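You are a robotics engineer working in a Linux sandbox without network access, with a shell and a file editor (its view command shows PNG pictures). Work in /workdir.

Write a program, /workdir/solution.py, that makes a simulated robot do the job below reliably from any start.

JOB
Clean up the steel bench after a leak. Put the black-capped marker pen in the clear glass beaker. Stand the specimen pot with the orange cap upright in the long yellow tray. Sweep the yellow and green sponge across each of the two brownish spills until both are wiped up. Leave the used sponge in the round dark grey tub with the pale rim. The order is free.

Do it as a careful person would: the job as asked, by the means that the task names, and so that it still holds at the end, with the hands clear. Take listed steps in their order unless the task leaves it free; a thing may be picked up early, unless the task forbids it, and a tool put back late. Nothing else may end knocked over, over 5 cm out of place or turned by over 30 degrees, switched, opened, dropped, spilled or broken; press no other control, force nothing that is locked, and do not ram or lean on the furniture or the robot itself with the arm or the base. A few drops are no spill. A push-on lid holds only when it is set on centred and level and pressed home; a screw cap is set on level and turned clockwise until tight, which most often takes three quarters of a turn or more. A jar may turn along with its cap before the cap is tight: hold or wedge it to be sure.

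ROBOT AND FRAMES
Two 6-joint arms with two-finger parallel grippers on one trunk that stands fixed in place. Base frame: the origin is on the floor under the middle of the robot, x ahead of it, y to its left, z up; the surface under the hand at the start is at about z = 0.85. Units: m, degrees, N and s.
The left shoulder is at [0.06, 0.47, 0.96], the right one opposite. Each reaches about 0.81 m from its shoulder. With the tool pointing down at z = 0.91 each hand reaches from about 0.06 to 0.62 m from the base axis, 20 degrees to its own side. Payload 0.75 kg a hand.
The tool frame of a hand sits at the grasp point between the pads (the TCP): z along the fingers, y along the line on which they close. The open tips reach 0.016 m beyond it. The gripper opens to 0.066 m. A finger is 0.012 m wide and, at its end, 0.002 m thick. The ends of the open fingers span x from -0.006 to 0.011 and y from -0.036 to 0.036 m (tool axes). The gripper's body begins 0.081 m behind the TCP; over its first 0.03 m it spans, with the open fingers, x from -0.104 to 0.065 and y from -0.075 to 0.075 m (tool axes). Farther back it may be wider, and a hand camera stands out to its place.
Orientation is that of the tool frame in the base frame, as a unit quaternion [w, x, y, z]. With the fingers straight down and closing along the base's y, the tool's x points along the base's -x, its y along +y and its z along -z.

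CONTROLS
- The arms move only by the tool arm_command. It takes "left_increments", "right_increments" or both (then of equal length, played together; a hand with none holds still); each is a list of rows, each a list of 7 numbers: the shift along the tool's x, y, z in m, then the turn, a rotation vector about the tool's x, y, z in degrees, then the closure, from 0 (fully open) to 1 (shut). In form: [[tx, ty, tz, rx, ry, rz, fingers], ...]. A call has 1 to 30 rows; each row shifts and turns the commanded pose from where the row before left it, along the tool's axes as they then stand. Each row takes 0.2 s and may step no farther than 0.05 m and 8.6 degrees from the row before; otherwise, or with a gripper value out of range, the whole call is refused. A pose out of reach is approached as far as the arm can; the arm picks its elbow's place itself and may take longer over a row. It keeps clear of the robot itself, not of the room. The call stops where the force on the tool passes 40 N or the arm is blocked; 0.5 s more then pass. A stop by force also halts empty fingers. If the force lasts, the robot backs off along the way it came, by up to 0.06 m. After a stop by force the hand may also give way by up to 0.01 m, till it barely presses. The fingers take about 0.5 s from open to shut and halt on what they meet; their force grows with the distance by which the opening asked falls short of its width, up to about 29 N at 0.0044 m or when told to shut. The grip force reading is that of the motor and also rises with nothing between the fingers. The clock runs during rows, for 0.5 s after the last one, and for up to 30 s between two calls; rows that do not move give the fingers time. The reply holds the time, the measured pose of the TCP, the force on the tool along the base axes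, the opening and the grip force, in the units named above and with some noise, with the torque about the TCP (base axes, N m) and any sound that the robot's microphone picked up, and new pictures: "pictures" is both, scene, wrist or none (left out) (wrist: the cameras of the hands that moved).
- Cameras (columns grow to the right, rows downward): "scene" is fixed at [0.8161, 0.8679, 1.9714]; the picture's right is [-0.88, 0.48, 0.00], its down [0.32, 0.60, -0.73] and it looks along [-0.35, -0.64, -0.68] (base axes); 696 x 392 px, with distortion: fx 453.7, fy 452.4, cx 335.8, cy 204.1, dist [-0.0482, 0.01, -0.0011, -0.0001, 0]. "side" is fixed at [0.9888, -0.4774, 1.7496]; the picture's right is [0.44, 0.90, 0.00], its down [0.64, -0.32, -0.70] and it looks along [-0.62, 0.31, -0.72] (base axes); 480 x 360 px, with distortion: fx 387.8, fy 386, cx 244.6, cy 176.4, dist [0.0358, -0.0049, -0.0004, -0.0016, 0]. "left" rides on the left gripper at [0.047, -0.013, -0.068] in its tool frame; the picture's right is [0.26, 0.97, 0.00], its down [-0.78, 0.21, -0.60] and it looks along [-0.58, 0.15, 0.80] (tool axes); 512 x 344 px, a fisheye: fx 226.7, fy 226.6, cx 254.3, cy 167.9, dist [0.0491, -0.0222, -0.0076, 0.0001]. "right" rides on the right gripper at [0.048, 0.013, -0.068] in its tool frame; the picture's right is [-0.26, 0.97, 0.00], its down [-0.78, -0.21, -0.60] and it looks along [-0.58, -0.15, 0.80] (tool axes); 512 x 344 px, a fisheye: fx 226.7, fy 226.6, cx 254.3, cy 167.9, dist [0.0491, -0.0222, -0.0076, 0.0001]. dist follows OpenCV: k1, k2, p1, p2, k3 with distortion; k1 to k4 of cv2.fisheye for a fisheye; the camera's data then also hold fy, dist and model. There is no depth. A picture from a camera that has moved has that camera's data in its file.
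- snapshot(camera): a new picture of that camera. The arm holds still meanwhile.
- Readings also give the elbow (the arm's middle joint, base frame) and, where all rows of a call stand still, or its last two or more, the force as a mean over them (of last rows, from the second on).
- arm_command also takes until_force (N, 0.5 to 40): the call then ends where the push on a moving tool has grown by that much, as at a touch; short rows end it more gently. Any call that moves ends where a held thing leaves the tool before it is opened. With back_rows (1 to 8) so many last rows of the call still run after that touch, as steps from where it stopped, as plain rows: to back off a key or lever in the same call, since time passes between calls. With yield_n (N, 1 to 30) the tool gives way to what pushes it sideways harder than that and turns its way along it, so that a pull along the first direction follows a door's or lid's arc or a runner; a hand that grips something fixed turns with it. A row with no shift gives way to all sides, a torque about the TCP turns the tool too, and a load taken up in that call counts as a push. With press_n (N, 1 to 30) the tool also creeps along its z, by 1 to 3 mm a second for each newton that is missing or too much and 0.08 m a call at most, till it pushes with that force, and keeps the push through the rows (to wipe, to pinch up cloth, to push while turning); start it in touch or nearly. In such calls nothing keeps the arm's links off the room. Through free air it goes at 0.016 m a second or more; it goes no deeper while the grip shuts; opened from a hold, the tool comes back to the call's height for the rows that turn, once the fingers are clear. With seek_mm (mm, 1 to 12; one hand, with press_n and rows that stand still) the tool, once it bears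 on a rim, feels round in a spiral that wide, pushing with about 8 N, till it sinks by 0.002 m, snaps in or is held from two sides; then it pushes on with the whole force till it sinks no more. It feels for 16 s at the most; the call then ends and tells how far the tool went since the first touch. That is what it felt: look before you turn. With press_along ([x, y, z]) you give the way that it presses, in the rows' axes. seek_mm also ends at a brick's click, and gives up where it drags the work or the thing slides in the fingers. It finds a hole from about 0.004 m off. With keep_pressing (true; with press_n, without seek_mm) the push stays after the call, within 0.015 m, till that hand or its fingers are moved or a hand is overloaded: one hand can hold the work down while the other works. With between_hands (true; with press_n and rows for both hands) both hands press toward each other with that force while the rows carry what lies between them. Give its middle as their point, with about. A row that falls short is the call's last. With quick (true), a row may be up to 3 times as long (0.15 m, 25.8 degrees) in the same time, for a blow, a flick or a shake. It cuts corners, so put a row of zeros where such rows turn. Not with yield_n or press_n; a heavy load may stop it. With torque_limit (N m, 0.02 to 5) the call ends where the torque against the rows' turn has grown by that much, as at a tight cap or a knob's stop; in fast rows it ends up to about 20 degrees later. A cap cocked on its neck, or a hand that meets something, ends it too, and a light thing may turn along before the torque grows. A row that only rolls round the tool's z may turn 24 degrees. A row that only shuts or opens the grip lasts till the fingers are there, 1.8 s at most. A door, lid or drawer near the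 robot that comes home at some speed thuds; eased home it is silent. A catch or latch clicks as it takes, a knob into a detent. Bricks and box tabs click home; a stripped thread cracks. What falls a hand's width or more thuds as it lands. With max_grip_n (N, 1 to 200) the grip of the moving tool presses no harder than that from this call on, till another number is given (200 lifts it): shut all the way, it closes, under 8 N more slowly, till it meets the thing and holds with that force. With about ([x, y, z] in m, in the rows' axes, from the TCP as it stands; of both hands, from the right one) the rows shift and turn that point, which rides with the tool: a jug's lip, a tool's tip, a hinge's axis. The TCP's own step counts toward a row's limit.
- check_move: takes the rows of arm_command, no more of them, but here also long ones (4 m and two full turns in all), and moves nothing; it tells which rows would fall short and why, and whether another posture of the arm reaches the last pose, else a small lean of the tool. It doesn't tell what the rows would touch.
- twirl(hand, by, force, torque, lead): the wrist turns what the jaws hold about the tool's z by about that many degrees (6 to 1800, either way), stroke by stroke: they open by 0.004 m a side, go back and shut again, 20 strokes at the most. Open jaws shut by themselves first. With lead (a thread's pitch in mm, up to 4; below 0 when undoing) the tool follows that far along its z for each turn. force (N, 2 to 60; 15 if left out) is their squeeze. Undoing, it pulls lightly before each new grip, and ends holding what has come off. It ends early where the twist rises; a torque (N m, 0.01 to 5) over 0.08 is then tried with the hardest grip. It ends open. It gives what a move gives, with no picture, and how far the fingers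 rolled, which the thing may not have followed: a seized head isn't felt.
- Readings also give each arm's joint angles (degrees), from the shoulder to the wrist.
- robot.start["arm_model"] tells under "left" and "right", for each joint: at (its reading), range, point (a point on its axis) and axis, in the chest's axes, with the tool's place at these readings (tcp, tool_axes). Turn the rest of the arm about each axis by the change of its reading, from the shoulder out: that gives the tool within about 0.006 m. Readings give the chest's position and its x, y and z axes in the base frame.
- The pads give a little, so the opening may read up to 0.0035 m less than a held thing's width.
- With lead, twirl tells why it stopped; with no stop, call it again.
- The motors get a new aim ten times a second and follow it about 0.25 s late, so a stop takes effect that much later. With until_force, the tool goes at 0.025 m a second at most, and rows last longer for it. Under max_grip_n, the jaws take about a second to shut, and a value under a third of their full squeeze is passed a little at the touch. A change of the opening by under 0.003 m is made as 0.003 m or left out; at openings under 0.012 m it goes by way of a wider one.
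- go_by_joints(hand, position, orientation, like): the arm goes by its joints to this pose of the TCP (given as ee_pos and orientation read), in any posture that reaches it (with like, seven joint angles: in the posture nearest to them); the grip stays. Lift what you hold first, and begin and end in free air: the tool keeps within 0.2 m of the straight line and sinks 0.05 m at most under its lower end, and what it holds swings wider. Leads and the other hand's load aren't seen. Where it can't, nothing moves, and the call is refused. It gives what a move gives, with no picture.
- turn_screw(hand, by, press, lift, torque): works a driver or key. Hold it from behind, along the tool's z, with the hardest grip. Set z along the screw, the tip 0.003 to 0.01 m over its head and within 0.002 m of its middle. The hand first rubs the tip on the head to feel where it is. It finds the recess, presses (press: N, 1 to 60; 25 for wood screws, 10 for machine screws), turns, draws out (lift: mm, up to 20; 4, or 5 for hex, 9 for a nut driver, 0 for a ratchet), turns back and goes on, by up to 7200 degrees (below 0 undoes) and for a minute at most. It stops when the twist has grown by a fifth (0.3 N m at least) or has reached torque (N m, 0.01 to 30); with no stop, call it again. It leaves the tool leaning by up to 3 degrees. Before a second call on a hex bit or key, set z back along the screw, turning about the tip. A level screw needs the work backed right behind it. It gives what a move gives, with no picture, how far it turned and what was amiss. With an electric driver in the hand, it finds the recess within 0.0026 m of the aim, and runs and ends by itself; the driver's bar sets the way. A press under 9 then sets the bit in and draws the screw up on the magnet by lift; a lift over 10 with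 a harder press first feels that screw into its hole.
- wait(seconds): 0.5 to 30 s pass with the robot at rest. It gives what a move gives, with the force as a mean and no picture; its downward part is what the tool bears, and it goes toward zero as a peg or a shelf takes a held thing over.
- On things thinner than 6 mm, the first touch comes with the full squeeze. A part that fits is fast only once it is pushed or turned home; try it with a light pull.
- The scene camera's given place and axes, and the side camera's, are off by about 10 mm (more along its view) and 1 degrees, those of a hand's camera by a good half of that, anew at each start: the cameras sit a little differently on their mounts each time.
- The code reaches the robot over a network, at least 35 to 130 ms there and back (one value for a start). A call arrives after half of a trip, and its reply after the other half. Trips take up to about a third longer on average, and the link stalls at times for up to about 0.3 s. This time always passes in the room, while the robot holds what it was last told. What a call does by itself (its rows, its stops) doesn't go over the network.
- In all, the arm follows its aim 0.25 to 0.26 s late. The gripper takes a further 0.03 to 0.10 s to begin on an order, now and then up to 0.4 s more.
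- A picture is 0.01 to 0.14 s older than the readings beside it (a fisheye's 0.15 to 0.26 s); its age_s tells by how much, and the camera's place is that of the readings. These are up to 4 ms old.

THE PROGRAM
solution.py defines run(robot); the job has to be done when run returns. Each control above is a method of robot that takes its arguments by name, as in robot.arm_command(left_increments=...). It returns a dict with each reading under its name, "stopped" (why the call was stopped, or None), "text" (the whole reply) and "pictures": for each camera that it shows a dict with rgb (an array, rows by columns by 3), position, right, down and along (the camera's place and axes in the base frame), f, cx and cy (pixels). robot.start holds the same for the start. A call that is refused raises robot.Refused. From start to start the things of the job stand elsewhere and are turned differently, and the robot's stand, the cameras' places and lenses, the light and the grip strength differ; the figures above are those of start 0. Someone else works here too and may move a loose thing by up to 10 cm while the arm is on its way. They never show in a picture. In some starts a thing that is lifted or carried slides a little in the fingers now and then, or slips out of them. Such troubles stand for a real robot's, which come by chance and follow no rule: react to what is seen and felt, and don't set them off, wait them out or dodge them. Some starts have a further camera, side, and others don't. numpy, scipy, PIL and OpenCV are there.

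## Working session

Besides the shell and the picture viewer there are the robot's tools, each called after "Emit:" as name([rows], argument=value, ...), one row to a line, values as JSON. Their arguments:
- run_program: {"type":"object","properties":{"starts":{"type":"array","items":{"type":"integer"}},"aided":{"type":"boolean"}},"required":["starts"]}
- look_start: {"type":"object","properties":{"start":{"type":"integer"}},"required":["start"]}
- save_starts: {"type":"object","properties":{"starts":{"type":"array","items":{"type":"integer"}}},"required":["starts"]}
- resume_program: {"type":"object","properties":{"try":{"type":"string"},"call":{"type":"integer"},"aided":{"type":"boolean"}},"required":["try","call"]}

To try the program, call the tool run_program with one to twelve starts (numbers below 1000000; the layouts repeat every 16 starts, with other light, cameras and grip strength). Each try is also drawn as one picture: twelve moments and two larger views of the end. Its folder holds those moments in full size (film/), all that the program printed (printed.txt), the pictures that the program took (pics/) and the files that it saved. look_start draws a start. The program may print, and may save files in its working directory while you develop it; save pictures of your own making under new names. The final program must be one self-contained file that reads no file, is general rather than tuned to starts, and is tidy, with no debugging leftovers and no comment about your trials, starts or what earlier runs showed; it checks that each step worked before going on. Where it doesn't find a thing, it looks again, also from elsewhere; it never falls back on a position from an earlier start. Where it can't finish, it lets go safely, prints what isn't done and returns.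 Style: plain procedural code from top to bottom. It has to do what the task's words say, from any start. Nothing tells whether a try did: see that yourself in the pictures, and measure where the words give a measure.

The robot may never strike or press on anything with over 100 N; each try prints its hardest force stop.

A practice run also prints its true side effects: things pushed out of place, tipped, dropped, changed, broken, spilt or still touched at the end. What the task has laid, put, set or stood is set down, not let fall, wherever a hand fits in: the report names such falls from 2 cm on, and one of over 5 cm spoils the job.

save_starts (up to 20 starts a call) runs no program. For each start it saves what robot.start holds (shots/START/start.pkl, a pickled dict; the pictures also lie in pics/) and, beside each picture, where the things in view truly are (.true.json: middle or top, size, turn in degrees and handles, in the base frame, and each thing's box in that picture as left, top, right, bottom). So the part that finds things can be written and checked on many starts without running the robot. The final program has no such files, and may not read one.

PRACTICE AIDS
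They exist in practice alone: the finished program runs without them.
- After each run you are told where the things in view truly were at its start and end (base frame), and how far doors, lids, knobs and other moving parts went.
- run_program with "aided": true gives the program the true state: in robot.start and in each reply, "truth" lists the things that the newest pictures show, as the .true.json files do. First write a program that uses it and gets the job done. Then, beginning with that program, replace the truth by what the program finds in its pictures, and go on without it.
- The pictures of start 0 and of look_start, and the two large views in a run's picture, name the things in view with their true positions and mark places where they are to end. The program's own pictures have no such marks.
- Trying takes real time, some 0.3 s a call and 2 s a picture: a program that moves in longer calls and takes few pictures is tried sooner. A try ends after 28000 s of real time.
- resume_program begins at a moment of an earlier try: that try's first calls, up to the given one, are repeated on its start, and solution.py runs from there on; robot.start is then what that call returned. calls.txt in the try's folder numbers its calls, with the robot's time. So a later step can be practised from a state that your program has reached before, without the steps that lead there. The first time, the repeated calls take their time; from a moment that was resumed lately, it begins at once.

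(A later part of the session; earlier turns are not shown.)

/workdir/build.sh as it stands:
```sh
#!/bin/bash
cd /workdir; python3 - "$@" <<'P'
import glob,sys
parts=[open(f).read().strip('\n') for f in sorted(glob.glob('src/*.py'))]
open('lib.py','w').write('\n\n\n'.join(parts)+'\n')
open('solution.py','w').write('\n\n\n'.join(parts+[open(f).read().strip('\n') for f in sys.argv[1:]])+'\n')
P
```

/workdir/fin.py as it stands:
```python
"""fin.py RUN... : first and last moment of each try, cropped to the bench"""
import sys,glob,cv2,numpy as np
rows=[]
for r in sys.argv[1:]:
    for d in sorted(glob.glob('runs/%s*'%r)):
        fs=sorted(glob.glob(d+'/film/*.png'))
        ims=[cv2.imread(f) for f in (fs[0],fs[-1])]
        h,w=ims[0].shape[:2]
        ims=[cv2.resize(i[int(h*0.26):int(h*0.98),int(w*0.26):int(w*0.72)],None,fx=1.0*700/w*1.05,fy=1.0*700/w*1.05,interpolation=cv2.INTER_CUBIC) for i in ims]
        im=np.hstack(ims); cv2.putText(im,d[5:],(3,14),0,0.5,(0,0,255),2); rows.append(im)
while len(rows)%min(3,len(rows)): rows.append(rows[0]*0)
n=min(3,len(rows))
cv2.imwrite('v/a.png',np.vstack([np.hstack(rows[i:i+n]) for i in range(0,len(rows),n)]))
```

Emit:
run_program(starts=[105,106,107,108,109,110])

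```text
start 105: the program ran to its end; ended at 455 s after 385 calls; force stops 0; side effects: none; picture: runs/049_start105/film.png
truly, at the start (base frame, m): marker pen middle [0.402, 0.242, 0.859], turned 96.0 degrees; lab beaker middle [0.414, 0.422, 0.897], turned 140.0 degrees; specimen pot middle [0.255, -0.03, 0.884], turned 90.0 degrees; drip tray top [0.256, 0.481, 0.854], turned -99.0 degrees; sponge middle [0.307, 0.22, 0.866]; waste tub middle [0.328, -0.425, 0.92], turned 117.0 degrees; wire loop middle [0.531, -0.372, 0.96], turned 90.0 degrees; incubator switch middle [0.6, -0.6, 1.111], turned to 0.0 degrees (shut 0.0, open 90.0); tube cap middle [0.517, 0.252, 0.948], turned -99.0 degrees; tube cap middle [0.517, 0.288, 0.948], turned -110.0 degrees; wire loop middle [0.531, -0.328, 0.96], turned 90.0 degrees; tube cap middle [0.553, 0.216, 0.948], turned -66.0 degrees; pot cap middle [0.255, -0.03, 0.915], turned 90.0 degrees; tube cap middle [0.553, 0.288, 0.948], turned -77.0 degrees; sample tube middle [0.517, 0.252, 0.903], turned -99.0 degrees; sample tube middle [0.517, 0.288, 0.903], turned -110.0 degrees
truly, at the end (base frame, m): marker pen middle [0.418, 0.41, 0.921], turned -63.0 degrees; lab beaker middle [0.415, 0.422, 0.897], turned 140.0 degrees; specimen pot middle [0.249, 0.48, 0.888], turned 55.0 degrees; drip tray top [0.256, 0.481, 0.854], turned -99.0 degrees; sponge middle [0.317, -0.43, 0.87]; waste tub middle [0.328, -0.425, 0.92], turned 117.0 degrees; pot cap middle [0.249, 0.48, 0.919], turned 55.0 degrees; yellow drip tray middle [0.256, 0.482, 0.871], turned -99.0 degrees; wire loop middle [0.531, -0.372, 0.96], turned 90.0 degrees; incubator switch middle [0.6, -0.6, 1.111], turned to 0.0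 degrees (shut 0.0, open 90.0); wire loop middle [0.531, -0.328, 0.96], turned 90.0 degrees; tube cap middle [0.517, 0.288, 0.948], turned -110.0 degrees; tube cap middle [0.553, 0.324, 0.948], turned -88.0 degrees; white tube rack middle [0.535, 0.46, 0.875], turned -90.0 degrees; tube cap middle [0.517, 0.252, 0.948], turned -99.0 degrees; tube cap middle [0.553, 0.288, 0.948], turned -77.0 degrees
truly, parts that move: incubator switch turns from 0 (shut) to 90 (open) degrees: 0 at the start, 0 to 0 on the way, 0 at the end; turntable disc turns from 0 (shut) to 360 (open) degrees: 0 at the start, 0 to 0 on the way, 0 at the end; incubator door turns from 0 (shut) to 110 (open) degrees: 0 at the start, 0 to 0 on the way, 0 at the end; steriliser switch turns from 0 (shut) to 90 (open) degrees: 0 at the start, 0 to 0 on the way, 0 at the end

start 106: the program ran to its end; ended at 489 s after 370 calls; force stops 0; side effects: none; picture: runs/049_start106/film.png
truly, at the start (base frame, m): marker pen middle [0.458, 0.051, 0.859], turned -179.0 degrees; lab beaker middle [0.286, 0.232, 0.897], turned -60.0 degrees; specimen pot middle [0.255, -0.13, 0.884], turned 90.0 degrees; drip tray top [0.31, 0.363, 0.854], turned 16.0 degrees; sponge middle [0.31, 0.125, 0.866]; waste tub middle [0.333, -0.574, 0.92], turned 56.0 degrees; pot cap middle [0.255, -0.13, 0.915], turned 90.0 degrees; tube cap middle [0.517, 0.152, 0.948], turned -99.0 degrees; tube cap middle [0.517, 0.188, 0.948], turned -110.0 degrees; tube cap middle [0.553, 0.116, 0.948], turned -66.0 degrees; tube cap middle [0.553, 0.188, 0.948], turned -77.0 degrees; sample tube middle [0.517, 0.152, 0.903], turned -99.0 degrees; sample tube middle [0.517, 0.188, 0.903], turned -110.0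 degrees; tube cap middle [0.553, 0.224, 0.948], turned -88.0 degrees; petri dish lid middle [0.54, -0.15, 0.861], turned -90.0 degrees; turntable disc middle [0.54, -0.29, 0.877], turned to 0.0 degrees (shut 0.0, open 360.0)
truly, at the end (base frame, m): marker pen middle [0.302, 0.229, 0.921], turned 7.0 degrees; lab beaker middle [0.286, 0.231, 0.897], turned -60.0 degrees; specimen pot middle [0.317, 0.367, 0.888], turned 40.0 degrees; drip tray top [0.31, 0.363, 0.854], turned 16.0 degrees; sponge middle [0.316, -0.565, 0.886]; waste tub middle [0.333, -0.574, 0.92], turned 56.0 degrees; pot cap middle [0.317, 0.367, 0.919], turned 40.0 degrees; wire loop middle [0.532, -0.472, 0.96], turned 90.0 degrees; wire loop middle [0.532, -0.428, 0.96], turned 90.0 degrees; yellow drip tray middle [0.308, 0.363, 0.871], turned 16.0 degrees; loop stand middle [0.525, -0.45, 0.872], turned -90.0 degrees; pot cap middle [0.52, 0.63, 0.915], turned -85.0 degrees; white tube rack middle [0.535, 0.36, 0.875], turned -90.0 degrees; specimen pot middle [0.52, 0.63, 0.884], turned -85.0 degrees; incubator switch middle [0.6, -0.7, 1.111], turned to 0.0 degrees (shut 0.0, open 90.0); turntable disc middle [0.54, -0.29, 0.877], turned to 0.0 degrees (shut 0.0, open 360.0)
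truly, parts that move: turntable disc turns from 0 (shut) to 360 (open) degrees: 0 at the start, 0 to 0 on the way, 0 at the end; incubator switch turns from 0 (shut) to 90 (open) degrees: 0 at the start, 0 to 0 on the way, 0 at the end; steriliser switch turns from 0 (shut) to 90 (open) degrees: 0 at the start, 0 to 0 on the way, 0 at the end; incubator door turns from 0 (shut) to 110 (open) degrees: 0 at the start, 0 to 0 on the way, 0 at the end
Trouble: the sponge clings to the fingers
Trouble: the sponge has been moved

start 107: the program ran to its end; ended at 433 s after 351 calls; force stops 0; side effects: none; picture: runs/049_start107/film.png
truly, at the start (base frame, m): marker pen middle [0.38, 0.13, 0.859], turned -88.0 degrees; lab beaker middle [0.384, 0.421, 0.897], turned -174.0 degrees; specimen pot middle [0.255, -0.08, 0.884], turned 90.0 degrees; drip tray top [0.286, 0.41, 0.854], turned 88.0 degrees; sponge middle [0.242, 0.053, 0.866]; waste tub middle [0.336, -0.535, 0.92], turned 47.0 degrees; wire loop middle [0.531, -0.422, 0.96], turned 90.0 degrees; wire loop middle [0.531, -0.378, 0.96], turned 90.0 degrees; pot cap middle [0.255, -0.08, 0.915], turned 90.0 degrees; tube cap middle [0.517, 0.202, 0.948], turned -99.0 degrees; incubator switch middle [0.6, -0.65, 1.111], turned to 0.0 degrees (shut 0.0, open 90.0); tube cap middle [0.517, 0.238, 0.948], turned -110.0 degrees; loop stand middle [0.525, -0.4, 0.872], turned -90.0 degrees; tube cap middle [0.553, 0.166, 0.948], turned -66.0 degrees; sample tube middle [0.517, 0.202, 0.903], turned -99.0 degrees; tube cap middle [0.553, 0.238, 0.948], turned -77.0 degrees
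truly, at the end (base frame, m): marker pen middle [0.384, 0.406, 0.921], turned 96.0 degrees; lab beaker middle [0.384, 0.421, 0.897], turned -174.0 degrees; specimen pot middle [0.288, 0.402, 0.888], turned -145.0 degrees; drip tray top [0.286, 0.41, 0.854], turned 88.0 degrees; sponge middle [0.332, -0.536, 0.87]; waste tub middle [0.339, -0.533, 0.92], turned 48.0 degrees; pot cap middle [0.288, 0.402, 0.919], turned -145.0 degrees; yellow drip tray middle [0.286, 0.409, 0.871], turned 88.0 degrees; wire loop middle [0.531, -0.422, 0.96], turned 90.0 degrees; wire loop middle [0.531, -0.378, 0.96], turned 90.0 degrees; incubator switch middle [0.6, -0.65, 1.111], turned to 0.0 degrees (shut 0.0, open 90.0); white tube rack middle [0.535, 0.41, 0.875], turned -90.0 degrees; loop stand middle [0.525, -0.4, 0.872], turned -90.0 degrees; tube cap middle [0.553, 0.274, 0.948], turned -88.0 degrees; tube cap middle [0.517, 0.238, 0.948], turned -110.0 degrees; pot cap middle [0.52, 0.68, 0.915], turned -85.0 degrees
truly, parts that move: incubator switch turns from 0 (shut) to 90 (open) degrees: 0 at the start, 0 to 0 on the way, 0 at the end; turntable disc turns from 0 (shut) to 360 (open) degrees: 0 at the start, 0 to 0 on the way, 0 at the end; steriliser switch turns from 0 (shut) to 90 (open) degrees: 0 at the start, 0 to 0 on the way, 0 at the end; incubator door turns from 0 (shut) to 110 (open) degrees: 0 at the start, 0 to 0 on the way, 0 at the end

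start 108: the program ran to its end; ended at 527 s after 426 calls; force stops 0; side effects: none; picture: runs/049_start108/film.png
truly, at the start (base frame, m): marker pen middle [0.394, 0.204, 0.859], turned 90.0 degrees; lab beaker middle [0.475, 0.27, 0.897], turned 55.0 degrees; specimen pot middle [0.305, -0.03, 0.884], turned 90.0 degrees; drip tray top [0.353, 0.534, 0.854], turned -74.0 degrees; sponge middle [0.314, 0.276, 0.866]; waste tub middle [0.383, -0.422, 0.92], turned 24.0 degrees; pot cap middle [0.305, -0.03, 0.915], turned 90.0 degrees; tube cap middle [0.567, 0.252, 0.948], turned -99.0 degrees; tube cap middle [0.567, 0.288, 0.948], turned -110.0 degrees; wire loop middle [0.581, -0.372, 0.96], turned 90.0 degrees; tube cap middle [0.603, 0.216, 0.948], turned -66.0 degrees; incubator switch middle [0.65, -0.6, 1.111], turned to 0.0 degrees (shut 0.0, open 90.0); wire loop middle [0.581, -0.328, 0.96], turned 90.0 degrees; sample tube middle [0.567, 0.252, 0.903], turned -99.0 degrees; tube cap middle [0.603, 0.288, 0.948], turned -77.0 degrees; sample tube middle [0.567, 0.288, 0.903], turned -110.0 degrees
truly, at the end (base frame, m): marker pen middle [0.47, 0.254, 0.921], turned 97.0 degrees; lab beaker middle [0.476, 0.269, 0.897], turned 56.0 degrees; specimen pot middle [0.354, 0.535, 0.888], turned -36.0 degrees; drip tray top [0.353, 0.534, 0.854], turned -74.0 degrees; sponge middle [0.376, -0.423, 0.87]; waste tub middle [0.383, -0.422, 0.92], turned 24.0 degrees; pot cap middle [0.354, 0.535, 0.919], turned -36.0 degrees; yellow drip tray middle [0.353, 0.535, 0.871], turned -74.0 degrees; wire loop middle [0.581, -0.372, 0.96], turned 90.0 degrees; incubator switch middle [0.65, -0.6, 1.111], turned to 0.0 degrees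 (shut 0.0, open 90.0); wire loop middle [0.581, -0.328, 0.96], turned 90.0 degrees; tube cap middle [0.567, 0.288, 0.948], turned -110.0 degrees; tube cap middle [0.603, 0.324, 0.948], turned -88.0 degrees; white tube rack middle [0.585, 0.46, 0.875], turned -90.0 degrees; tube cap middle [0.567, 0.252, 0.948], turned -99.0 degrees; incubator door middle [0.592, -0.696, 0.981], turned to 0.0 degrees (shut 0.0, open 110.0)
truly, parts that move: incubator switch turns from 0 (shut) to 90 (open) degrees: 0 at the start, 0 to 0 on the way, 0 at the end; turntable disc turns from 0 (shut) to 360 (open) degrees: 0 at the start, 0 to 0 on the way, 0 at the end; incubator door turns from 0 (shut) to 110 (open) degrees: 0 at the start, 0 to 0 on the way, 0 at the end; steriliser switch turns from 0 (shut) to 90 (open) degrees: 0 at the start, 0 to 0 on the way, 0 at the end
Trouble: the sponge has been moved

start 109: the program ran to its end; ended at 430 s after 356 calls; force stops 0; side effects: none; picture: runs/049_start109/film.png
truly, at the start (base frame, m): marker pen middle [0.523, 0.294, 0.859], turned 35.0 degrees; lab beaker middle [0.51, 0.425, 0.897], turned -166.0 degrees; specimen pot middle [0.355, 0.02, 0.884], turned 90.0 degrees; drip tray top [0.405, 0.492, 0.854], turned -94.0 degrees; sponge middle [0.363, 0.286, 0.866]; waste tub middle [0.408, -0.331, 0.92], turned 75.0 degrees; pot cap middle [0.355, 0.02, 0.915], turned 90.0 degrees; incubator switch middle [0.7, -0.55, 1.111], turned to 0.0 degrees (shut 0.0, open 90.0); wire loop middle [0.631, -0.322, 0.96], turned 90.0 degrees; tube cap middle [0.617, 0.302, 0.948], turned -99.0 degrees; incubator door middle [0.642, -0.646, 0.981], turned to 0.0 degrees (shut 0.0, open 110.0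); tube cap middle [0.617, 0.338, 0.948], turned -110.0 degrees; yellow drip tray middle [0.405, 0.493, 0.871], turned -94.0 degrees; wire loop middle [0.631, -0.278, 0.96], turned 90.0 degrees; tube cap middle [0.653, 0.266, 0.948], turned -66.0 degrees; sample tube middle [0.617, 0.302, 0.903], turned -99.0 degrees
truly, at the end (base frame, m): marker pen middle [0.513, 0.41, 0.92], turned 92.0 degrees; lab beaker middle [0.51, 0.425, 0.897], turned -166.0 degrees; specimen pot middle [0.407, 0.487, 0.888], turned 126.0 degrees; drip tray top [0.405, 0.492, 0.854], turned -94.0 degrees; sponge middle [0.405, -0.328, 0.87]; waste tub middle [0.408, -0.331, 0.92], turned 76.0 degrees; pot cap middle [0.407, 0.487, 0.919], turned 126.0 degrees; yellow drip tray middle [0.405, 0.493, 0.871], turned -94.0 degrees; tube cap middle [0.617, 0.338, 0.948], turned -110.0 degrees; incubator switch middle [0.7, -0.55, 1.111], turned to 0.0 degrees (shut 0.0, open 90.0); tube cap middle [0.617, 0.302, 0.948], turned -99.0 degrees; tube cap middle [0.653, 0.374, 0.948], turned -88.0 degrees; wire loop middle [0.631, -0.322, 0.96], turned 90.0 degrees; incubator door middle [0.642, -0.646, 0.981], turned to 0.0 degrees (shut 0.0, open 110.0); sample tube middle [0.617, 0.338, 0.903], turned -110.0 degrees; tube cap middle [0.653, 0.338, 0.948], turned -77.0 degrees
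truly, parts that move: incubator switch turns from 0 (shut) to 90 (open) degrees: 0 at the start, 0 to 0 on the way, 0 at the end; incubator door turns from 0 (shut) to 110 (open) degrees: 0 at the start, 0 to 0 on the way, 0 at the end; turntable disc turns from 0 (shut) to 360 (open) degrees: 0 at the start, 0 to 0 on the way, 0 at the end; steriliser switch turns from 0 (shut) to 90 (open) degrees: 0 at the start, 0 to 0 on the way, 0 at the end

start 110: the program ran to its end; ended at 485 s after 368 calls; force stops 0; side effects: none; picture: runs/049_start110/film.png
truly, at the start (base frame, m): marker pen middle [0.413, 0.129, 0.859], turned -68.0 degrees; lab beaker middle [0.431, 0.424, 0.897], turned 66.0 degrees; specimen pot middle [0.255, -0.08, 0.884], turned 90.0 degrees; drip tray top [0.282, 0.395, 0.854], turned 76.0 degrees; sponge middle [0.266, 0.125, 0.866]; waste tub middle [0.331, -0.529, 0.92], turned 133.0 degrees; wire loop middle [0.531, -0.422, 0.96], turned 90.0 degrees; wire loop middle [0.531, -0.378, 0.96], turned 90.0 degrees; pot cap middle [0.255, -0.08, 0.915], turned 90.0 degrees; tube cap middle [0.517, 0.202, 0.948], turned -99.0 degrees; incubator switch middle [0.6, -0.65, 1.111], turned to 0.0 degrees (shut 0.0, open 90.0); tube cap middle [0.517, 0.238, 0.948], turned -110.0 degrees; loop stand middle [0.525, -0.4, 0.872], turned -90.0 degrees; tube cap middle [0.553, 0.166, 0.948], turned -66.0 degrees; sample tube middle [0.517, 0.202, 0.903], turned -99.0 degrees; tube cap middle [0.553, 0.238, 0.948], turned -77.0 degrees
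truly, at the end (base frame, m): marker pen middle [0.435, 0.41, 0.92], turned 88.0 degrees; lab beaker middle [0.431, 0.424, 0.897], turned 66.0 degrees; specimen pot middle [0.284, 0.405, 0.888], turned -78.0 degrees; drip tray top [0.282, 0.395, 0.854], turned 76.0 degrees; sponge middle [0.329, -0.523, 0.87]; waste tub middle [0.332, -0.528, 0.92], turned 134.0 degrees; pot cap middle [0.284, 0.405, 0.919], turned -78.0 degrees; yellow drip tray middle [0.282, 0.394, 0.871], turned 76.0 degrees; wire loop middle [0.531, -0.422, 0.96], turned 90.0 degrees; wire loop middle [0.531, -0.378, 0.96], turned 90.0 degrees; incubator switch middle [0.6, -0.65, 1.111], turned to 0.0 degrees (shut 0.0, open 90.0); loop stand middle [0.525, -0.4, 0.872], turned -90.0 degrees; white tube rack middle [0.535, 0.41, 0.875], turned -90.0 degrees; tube cap middle [0.517, 0.238, 0.948], turned -110.0 degrees; tube cap middle [0.553, 0.274, 0.948], turned -88.0 degrees; pot cap middle [0.52, 0.68, 0.915], turned -85.0 degrees
truly, parts that move: incubator switch turns from 0 (shut) to 90 (open) degrees: 0 at the start, 0 to 0 on the way, 0 at the end; turntable disc turns from 0 (shut) to 360 (open) degrees: 0 at the start, 0 to 0 on the way, 0 at the end; steriliser switch turns from 0 (shut) to 90 (open) degrees: 0 at the start, 0 to 0 on the way, 0 at the end; incubator door turns from 0 (shut) to 110 (open) degrees: 0 at the start, 0 to 0 on the way, 0 at the end
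```

```bash
cd /workdir && ./build.sh && python3 fin.py 049; for s in 105 106 107 108 109 110; do echo == $s; grep -m1 "agree tub" runs/049_start$s/log.txt; grep -A30 "STEP leave_sponge_in_tub" runs/049_start$s/log.txt | grep -E "update tub|lower|lags|cling|TROUBLE" | cut -c1-330| head -14; grep -c STOP runs/049_start$s/log.txt; done; grep -B22 -A25 "TROUBLE.*clings" runs/049_start106/log.txt | cut -c1-170
```

```text
== 105
  33.2 agree tub [0.3188, -0.4406, 0.99] yaw 0 sup 0.00 view 0.00 2.1s
 393.7   update tub [0.322, -0.4377, 0.9982] yaw 0 sup 1.00 view 0.41 tcp [0.3283, -0.3614, 1.0832] hl [-1.0, 0.0]
 396.3   update tub [0.3221, -0.435, 0.9891] yaw 0 sup 1.00 view 0.23 tcp [0.3307, -0.4367, 1.0875] hl [-0.0, 0.0]
 398.6   update tub [0.3245, -0.4328, 0.9914] yaw 0 sup 1.00 view 0.23 tcp [0.3289, -0.4357, 1.0483] hl [-0.0, -0.0]
 400.8   update tub [0.3234, -0.4337, 0.9907] yaw 0 sup 1.00 view 0.23 tcp [0.334, -0.4325, 1.0528] hl [0.0, 0.0]
 430.1   lower False at [0.3305, -0.4333, 0.9411] goal [0.3314, -0.4337, 0.9407] F [0.3, 0.0, 5.9]
 430.1   lags [-0.7, -0.8, -0.6, -0.5, -0.4, -0.2, -0.4, -0.0, 0.1, -0.4, -1.0, -0.3, 0.2, -0.8, -0.4, -0.5, -0.3, -0.5, -0.2, -0.3, -0.2, -0.1, 0.2, 0.5, -0.3, -0.2, -0.2, -0.3, 0.6, 0.4, 0.1, 0.2, 0.3, 0.3, 0.8, 0.3, 1.0, 0.4] fz [6.0, 6.5, 4.9, 6.2, 6.3, 6.2, 6.3, 5.8, 6.4, 6.1, 5.8, 3.9, 7.3, 4.6, 5.4, 5.9, 6.7, 6.1, 6.6, 5.
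 435.5   lower False at [0.3301, -0.4338, 0.9215] goal [0.3314, -0.4337, 0.9207] F [1.0, -0.9, 7.0]
 435.5   lags [0.7, 1.0, 1.0, 0.6, 0.7, 0.6, 0.8] fz [6.6, 6.6, 6.6, 6.4, 6.3, 6.5, 7.0]
 439.6   clings False
 442.1   update tub [0.3233, -0.4344, 0.9918] yaw 0 sup 1.00 view 0.68 tcp [0.3324, -0.4337, 1.0919] hl [0.0, 2.0]
 452.1   update tub [0.3225, -0.4361, 0.9889] yaw 0 sup 1.00 view 0.71 tcp [0.3208, -0.4708, 1.146] hl [0.0, 1.0]
2
== 106
  36.4 agree tub [0.3235, -0.5813, 0.99] yaw 0 sup 0.00 view 0.00 2.2s
 345.6   update tub [0.3344, -0.5897, 0.988] yaw 0 sup 0.89 view 0.55 tcp [0.2189, -0.6176, 1.1329] hl [-30.0, 15.0]
 348.7   update tub [0.3356, -0.5823, 0.9912] yaw 0 sup 1.00 view 0.21 tcp [0.3405, -0.595, 1.0771] hl [-30.0, 0.0]
 351.2   update tub [0.3349, -0.5811, 0.9917] yaw 0 sup 1.00 view 0.19 tcp [0.3423, -0.5857, 1.0511] hl [-30.0, -0.0]
 381.8   lower False at [0.3428, -0.5842, 0.9437] goal [0.3419, -0.5851, 0.9417] F [-7.7, 2.2, 1.4]
 381.8   lags [-0.0, 0.9, 1.3, 1.5, 0.4, 0.2, -0.0, 0.7, -0.6, -0.9, -1.0, -0.5, -0.3, 0.7, -0.1, -0.2, -0.1, 0.9, 0.4, 0.1, 0.4, -0.8, 0.0, 0.4, 0.4, 0.1, 0.1, 0.1, 0.3, 0.0, -0.2, -0.6, -0.3, -0.7, -1.4, 0.2, 2.0] fz [5.1, 5.9, 5.4, 5.8, 6.3, 5.7, 5.4, 5.5, 6.2, 4.9, 4.1, 6.2, 6.6, 5.8, 6.8, 6.5, 6.4, 5.9, 6.1, 5.9, 6.1, 5.7, 
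 388.4   lower False at [0.341, -0.5836, 0.9215] goal [0.3419, -0.5851, 0.9217] F [-10.7, 4.1, -0.2]
 388.4   lags [2.3, 0.1, -0.2, 0.1, -0.4, 0.3, -1.6, -0.2] fz [4.9, 6.5, -1.2, 7.0, 6.4, 1.4, 6.0, -0.2]
 393.0   clings False
 395.6   update tub [0.3357, -0.5819, 0.9933] yaw 0 sup 1.00 view 0.68 tcp [0.3395, -0.5811, 1.0898] hl [-30.0, 2.0]
 479.8   update tub [0.3327, -0.5798, 0.9966] yaw 0 sup 0.99 view 0.88 tcp [0.3126, -0.4659, 1.1525] hl [0.0, 2.0]
2
== 107
  35.2 agree tub [0.3415, -0.5209, 0.99] yaw 0 sup 0.00 view 0.00 2.6s
 377.2   update tub [0.3392, -0.5245, 0.9824] yaw 0 sup 0.97 view 0.46 tcp [0.369, -0.4484, 1.0812] hl [-15.0, -1.0]
 380.1   update tub [0.343, -0.5266, 0.9931] yaw 0 sup 1.00 view 0.30 tcp [0.3455, -0.5273, 1.0729] hl [-15.0, -1.0]
 382.5   update tub [0.3423, -0.5275, 0.9913] yaw 0 sup 1.00 view 0.30 tcp [0.3521, -0.5288, 1.0525] hl [-15.0, 0.0]
 412.6   lower False at [0.3492, -0.5301, 0.9397] goal [0.35, -0.5296, 0.9413] F [1.3, -0.6, 6.9]
 412.6   lags [-1.1, 0.3, -1.3, 0.5, -0.7, -1.3, -1.3, 0.2, -0.4, -1.3, -1.2, -0.4, -1.0, -2.3, -1.2, -1.4, -1.0, -1.9, -1.2, -0.5, -2.2, -1.3, -1.6, -1.4, -0.2, -1.2, -1.3, 0.2, -1.8, -1.0, -0.8, -0.8, -1.2, -0.4, -1.6, -1.6, -1.5, -1.6] fz [5.9, 6.6, 5.3, 6.6, 5.0, 7.5, 5.7, 5.1, 5.4, 6.9, 4.8, 4.6, 5.6, 5.5, -3.3, 6.3, 6.0, 6
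 418.1   lower False at [0.3498, -0.5301, 0.9207] goal [0.35, -0.5296, 0.9213] F [2.7, 0.5, 9.8]
 418.1   lags [-1.4, -0.9, -0.8, -1.1, -0.5, -1.5, -0.6] fz [6.2, 6.8, 5.7, 6.9, 4.7, 6.6, 9.8]
 422.3   clings False
 424.9   update tub [0.3458, -0.524, 0.9921] yaw 0 sup 1.00 view 0.71 tcp [0.3509, -0.5301, 1.093] hl [-15.0, 2.0]
 430.3   update tub [0.3459, -0.524, 0.9922] yaw 0 sup 1.00 view 0.71 tcp [0.3513, -0.5301, 1.0946] hl [-15.0, 3.0]
3
== 108
  34.8 agree tub [0.3917, -0.4181, 0.99] yaw 0 sup 0.00 view 0.00 2.4s
 386.1   update tub [0.3907, -0.4289, 0.9832] yaw 0 sup 0.84 view 0.40 tcp [0.3803, -0.3413, 1.0886] hl [14.0, 1.0]
 388.9   update tub [0.3837, -0.4253, 0.9909] yaw 0 sup 1.00 view 0.17 tcp [0.399, -0.4291, 1.0713] hl [15.0, 0.0]
 391.4   update tub [0.3838, -0.4244, 0.9913] yaw 0 sup 1.00 view 0.19 tcp [0.3911, -0.4241, 1.0509] hl [15.0, 0.0]
 422.2   lower False at [0.3902, -0.4226, 0.9409] goal [0.3915, -0.4223, 0.9413] F [2.8, -0.8, 6.9]
 422.2   lags [0.5, 0.3, -0.0, 0.4, 0.0, -0.3, 0.8, 0.2, 0.6, -0.2, -0.3, 0.4, 0.3, -0.7, -1.0, -1.6, 0.9, -0.7, -1.4, -1.4, -1.1, -0.2, -0.3, -0.2, 0.0, -0.1, -1.0, -0.1, -0.5, -1.9, -0.4, -0.9, -0.7, -0.6, -0.4, -0.5, -0.4] fz [6.4, 7.4, 7.2, 8.0, 7.3, 7.6, 6.5, 6.3, 7.0, 7.6, 7.1, 5.1, 6.0, 6.4, 6.9, 7.8, 6.2, 6.6, 6.1, 6.0, 
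 427.8   lower False at [0.3906, -0.4222, 0.9205] goal [0.3915, -0.4223, 0.9213] F [2.8, 0.8, 7.2]
 427.8   lags [-0.4, -0.8, 0.8, -0.5, -1.1, -0.2, -0.8] fz [6.7, 7.6, 6.3, 5.5, 0.7, 6.8, 7.2]
 432.1   clings False
 434.8   update tub [0.3845, -0.4247, 0.9916] yaw 0 sup 1.00 view 0.69 tcp [0.3893, -0.4223, 1.0953] hl [15.0, 2.0]
 510.2   update tub [0.3805, -0.4209, 0.9897] yaw 0 sup 0.97 view 0.84 tcp [0.3139, -0.4718, 1.1475] hl [-0.0, 2.0]
2
== 109
  33.4 agree tub [0.4043, -0.33, 0.99] yaw 0 sup 0.00 view 0.00 2.3s
 360.2   update tub [0.4055, -0.3286, 0.9913] yaw 0 sup 1.00 view 0.33 tcp [0.391, -0.2538, 1.0818] hl [15.0, -0.0]
 362.8   update tub None tcp [0.4121, -0.3263, 1.0811] hl [15.0, -0.0]
 365.1   update tub None tcp [0.4137, -0.3268, 1.0514] hl [15.0, -0.0]
 393.6   lower False at [0.4146, -0.3257, 0.9409] goal [0.4132, -0.3265, 0.9413] F [2.8, 1.5, 5.8]
 393.6   lags [0.6, -0.5, -0.8, 0.9, 0.3, -1.0, 0.2, 0.1, -0.7, 0.7, 0.9, 0.4, 0.4, -0.2, -0.4, 0.0, -0.7, -1.1, -0.4, 0.1, -0.6, -0.2, -0.2, 0.1, -0.4, 0.0, 0.2, 0.7, -0.1, 0.6, 0.5, 0.3, 0.9, 0.2, -0.3, -0.9, -0.4] fz [5.1, 6.3, 6.5, 6.2, 6.8, 6.2, 6.2, 6.4, 7.0, 6.7, 6.0, 6.0, 6.9, 6.7, 6.3, 6.4, 6.9, 6.6, 6.4, 7.1, 6.5, 6.8,
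 398.9   lower False at [0.4142, -0.3259, 0.9218] goal [0.4132, -0.3265, 0.9213] F [2.0, 0.5, 5.7]
 398.9   lags [-0.8, 0.0, -0.8, -0.6, -1.2, -0.7, 0.5] fz [6.4, 6.5, 5.8, 5.7, 6.1, 4.8, 5.7]
 404.1   clings False
 406.7   update tub [0.4078, -0.3281, 0.9927] yaw 0 sup 0.98 view 0.68 tcp [0.4116, -0.3259, 1.0968] hl [15.0, 2.0]
 424.3   update tub [0.4121, -0.3311, 0.9955] yaw 0 sup 1.00 view 0.72 tcp [0.3175, -0.4705, 1.1473] hl [-0.0, 2.0]
0
== 110
  36.3 agree tub [0.3183, -0.5211, 0.99] yaw 0 sup 0.00 view 0.00 2.1s
 427.1   update tub [0.3246, -0.5208, 0.9805] yaw 0 sup 0.91 view 0.42 tcp [0.3464, -0.4492, 1.0824] hl [-15.0, 0.0]
 429.9   update tub [0.3333, -0.5207, 0.9945] yaw 0 sup 1.00 view 0.28 tcp [0.3314, -0.522, 1.0695] hl [-15.0, -0.0]
 432.3   update tub [0.3329, -0.5203, 0.9922] yaw 0 sup 1.00 view 0.28 tcp [0.3419, -0.5229, 1.0532] hl [-15.0, 0.0]
 463.9   lower False at [0.3401, -0.523, 0.9423] goal [0.3406, -0.5223, 0.9422] F [1.1, -0.4, 6.3]
 463.9   lags [-0.1, 1.2, 1.1, -0.8, 0.4, -0.7, -0.5, -0.5, -0.7, 0.7, 0.1, 0.1, 0.1, -0.2, -0.9, -1.7, 1.0, -1.3, -0.1, -0.2, -0.2, -0.3, -0.8, -0.2, 0.7, 0.4, 0.5, -0.9, -0.1, -0.1, 1.1, 0.3, 0.7, -0.3, -0.5, -0.5, 0.1] fz [6.4, 6.6, 7.2, 6.8, 7.3, 4.8, 5.3, 5.1, 2.2, 5.6, 5.3, 5.0, 4.4, 6.1, 7.0, 5.7, 5.7, 5.7, -2.4, 5.7, 6.5
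 469.7   lower False at [0.3392, -0.5216, 0.9212] goal [0.3406, -0.5223, 0.9222] F [1.3, -0.5, 7.4]
 469.7   lags [-0.8, 0.0, 0.5, -0.3, -0.3, -0.8, -1.0] fz [6.3, 6.8, 4.1, 5.4, -0.9, 7.6, 7.4]
 474.1   clings False
 476.8   update tub [0.3335, -0.5183, 0.9918] yaw 0 sup 1.00 view 0.71 tcp [0.3379, -0.5223, 1.0933] hl [-15.0, 2.0]
 482.2   update tub [0.3334, -0.518, 0.9919] yaw 0 sup 1.00 view 0.70 tcp [0.3382, -0.5222, 1.095] hl [-15.0, 2.0]
0
       [-0.4676,  0.8487,  0.247 ],
       [-0.4671,  0.    , -0.8842]])) cost 0.0
 156.6   lower True at [0.2848, 0.0589, 0.8817] goal [0.2851, 0.0596, 0.8535] F [-0.2, -5.1, 12.9]
 156.6   lags [0.6, 1.2, 1.6, 2.7, 3.4, 4.3] fz [8.3, 8.4, 8.2, 10.0, 11.5, 12.9]
 159.3   fingers left (0.066,) 0.0659 0.1
 161.6   pic 24 left
 161.6   update sponge None tcp [0.265, 0.0488, 0.9551] hl [32.0, 28.0]
 161.6   clings True
 166.2   pic 25 left
 166.2   update sponge None tcp [0.267, 0.0396, 0.9827] hl [44.0, 28.0]
 166.2   clings True
 171.2   pic 26 left
 171.2   update sponge None tcp [0.26, 0.0548, 1.0161] hl [19.0, 28.0]
 171.2   clings True
 176.7   pic 27 left
 176.7   update sponge None tcp [0.2694, 0.0378, 1.0182] hl [52.0, 25.0]
 176.7   clings True
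 182.1   pic 28 left
 182.1   update sponge None tcp [0.255, 0.0588, 1.0154] hl [11.0, 28.0]
 182.1   clings True
 184.2   STOP left stopped in row 2 (left hand): the held thing left the tool; the commanded pose is now the measured one w 0.0378 5.8
 185.4   fingers left (0.038,) 0.0378 5.8
 185.4 TROUBLE <run_path>.Trouble: the sponge clings to the fingers
 187.3 PUT left 40 [0.2858, 0.06, 0.882] yaw 67 sup 0.00 view 0.00
 187.3 go left [0.2865, 0.0604, 0.9235] hl [-148.0, 28.0]
 194.8   chose (array([0.2865, 0.0604, 0.8785]), array([[ 0.7505,  0.5288, -0.3964],
       [ 0.4676, -0.8487, -0.247 ],
       [-0.4671,  0.    , -0.8842]])) cost 0.0
 202.4   lower True at [0.2882, 0.0594, 0.8749] goal [0.2865, 0.0604, 0.8535] F [-5.6, 9.5, 7.1]
 202.4   lags [-3.0, -1.9, -0.3, -0.7, 0.6, 0.1, 2.2, 3.8] fz [6.7, 1.7, 6.6, 8.0, 5.7, 8.6, 6.2, 7.1]
 205.1   fingers left (0.066,) 0.0659 0.1
 207.3   pic 29 left
 207.3   clings False
 207.3 PICK right sponge [0.2879, 0.0585, 0.882] yaw -148 sup 0.00 view 0.00 0.0
 208.7   fingers right (0.066,) 0.0659 0.0
 208.7 go right [0.2548, 0.041, 0.9824] hl [32.0, 20.0]
 208.7 go left [0.32, 0.47, 1.14] hl [0.0, 0.0]
 221.7   chose {'turn': 180, 'lean': 20, 'side': -1, 'cost': 0.0} cost 0.0
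 222.8   pic 30 right
 222.8   update sponge [0.2808, 0.0502, 0.9139] yaw 63 sup 0.86 view 1.00 tcp [0.2542, 0.0433, 0.9754] hl [32.0, 20.0]
 222.8 TROUBLE <run_path>.Trouble: the sponge has been moved
 226.4 PICK right sponge [0.2808, 0.0502, 0.9139] yaw 63 sup 0.86 view 1.00 0.0
 227.9   fingers right (0.066,) 0.0659 0.0
 227.9 go right [0.2672, 0.0236, 1.002] hl [63.0, 20.0]
 229.7   chose {'turn': 0, 'lean': 20, 'side': -1, 'cost': 0.0} cost 0.0
 230.8   pic 31 right
 230.8   update sponge [0.2794, 0.0483, 0.9172] yaw 63 sup 0.99 view 0.86 tcp [0.2672, 0.0223, 1.0058] hl [63.0, 20.0]
 235.2   pic 32 right
```

View /workdir/v/a.png

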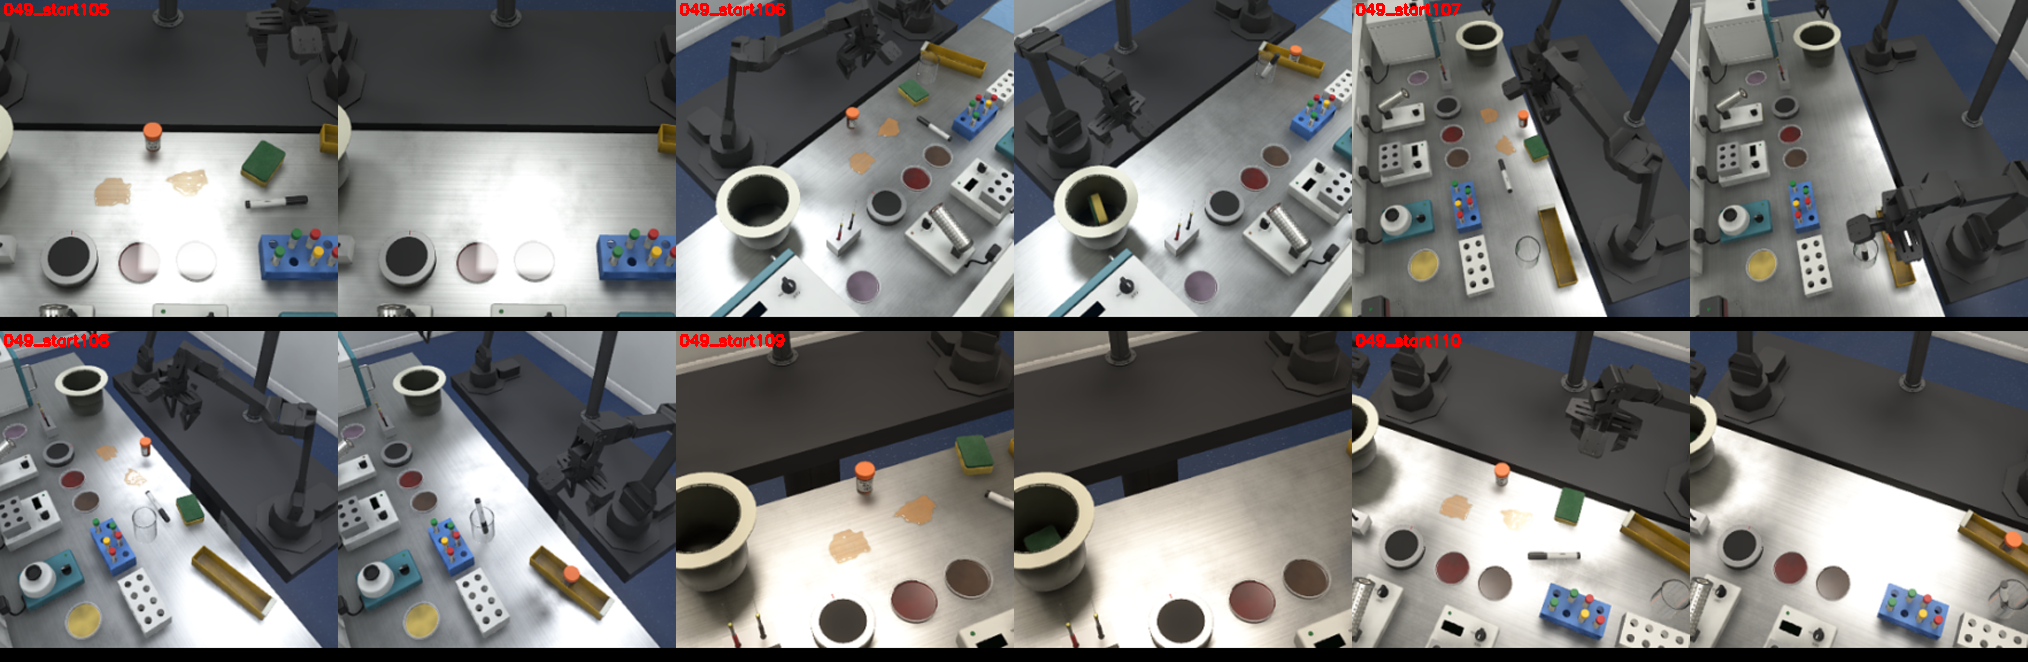

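```bash
cd /workdir && ./build.sh && cp solution.py final_candidate_3.py && rm -rf src_v3 && cp -r src src_v3 && md5sum solution.py final_candidate_*.py && wc -l solution.py && awk 'length>120{print FILENAME": "FNR": "length}' solution.py; python3 -m pyflakes solution.py 2>&1 | head; grep -n -i -E "debug|truth|open\(|imwrite|imread|pickle|start [0-9]|trial" solution.py | head -20
```

```text
2b592f09b2ce8281ff331cbc81d1c8dd  solution.py
2d5d746c85e4e7b8999565c2d3809121  final_candidate_1.py
c142011c598cf35d51c5841fac578b45  final_candidate_2.py
2b592f09b2ce8281ff331cbc81d1c8dd  final_candidate_3.py
1910 solution.py
python3.13: No module named pyflakes
```

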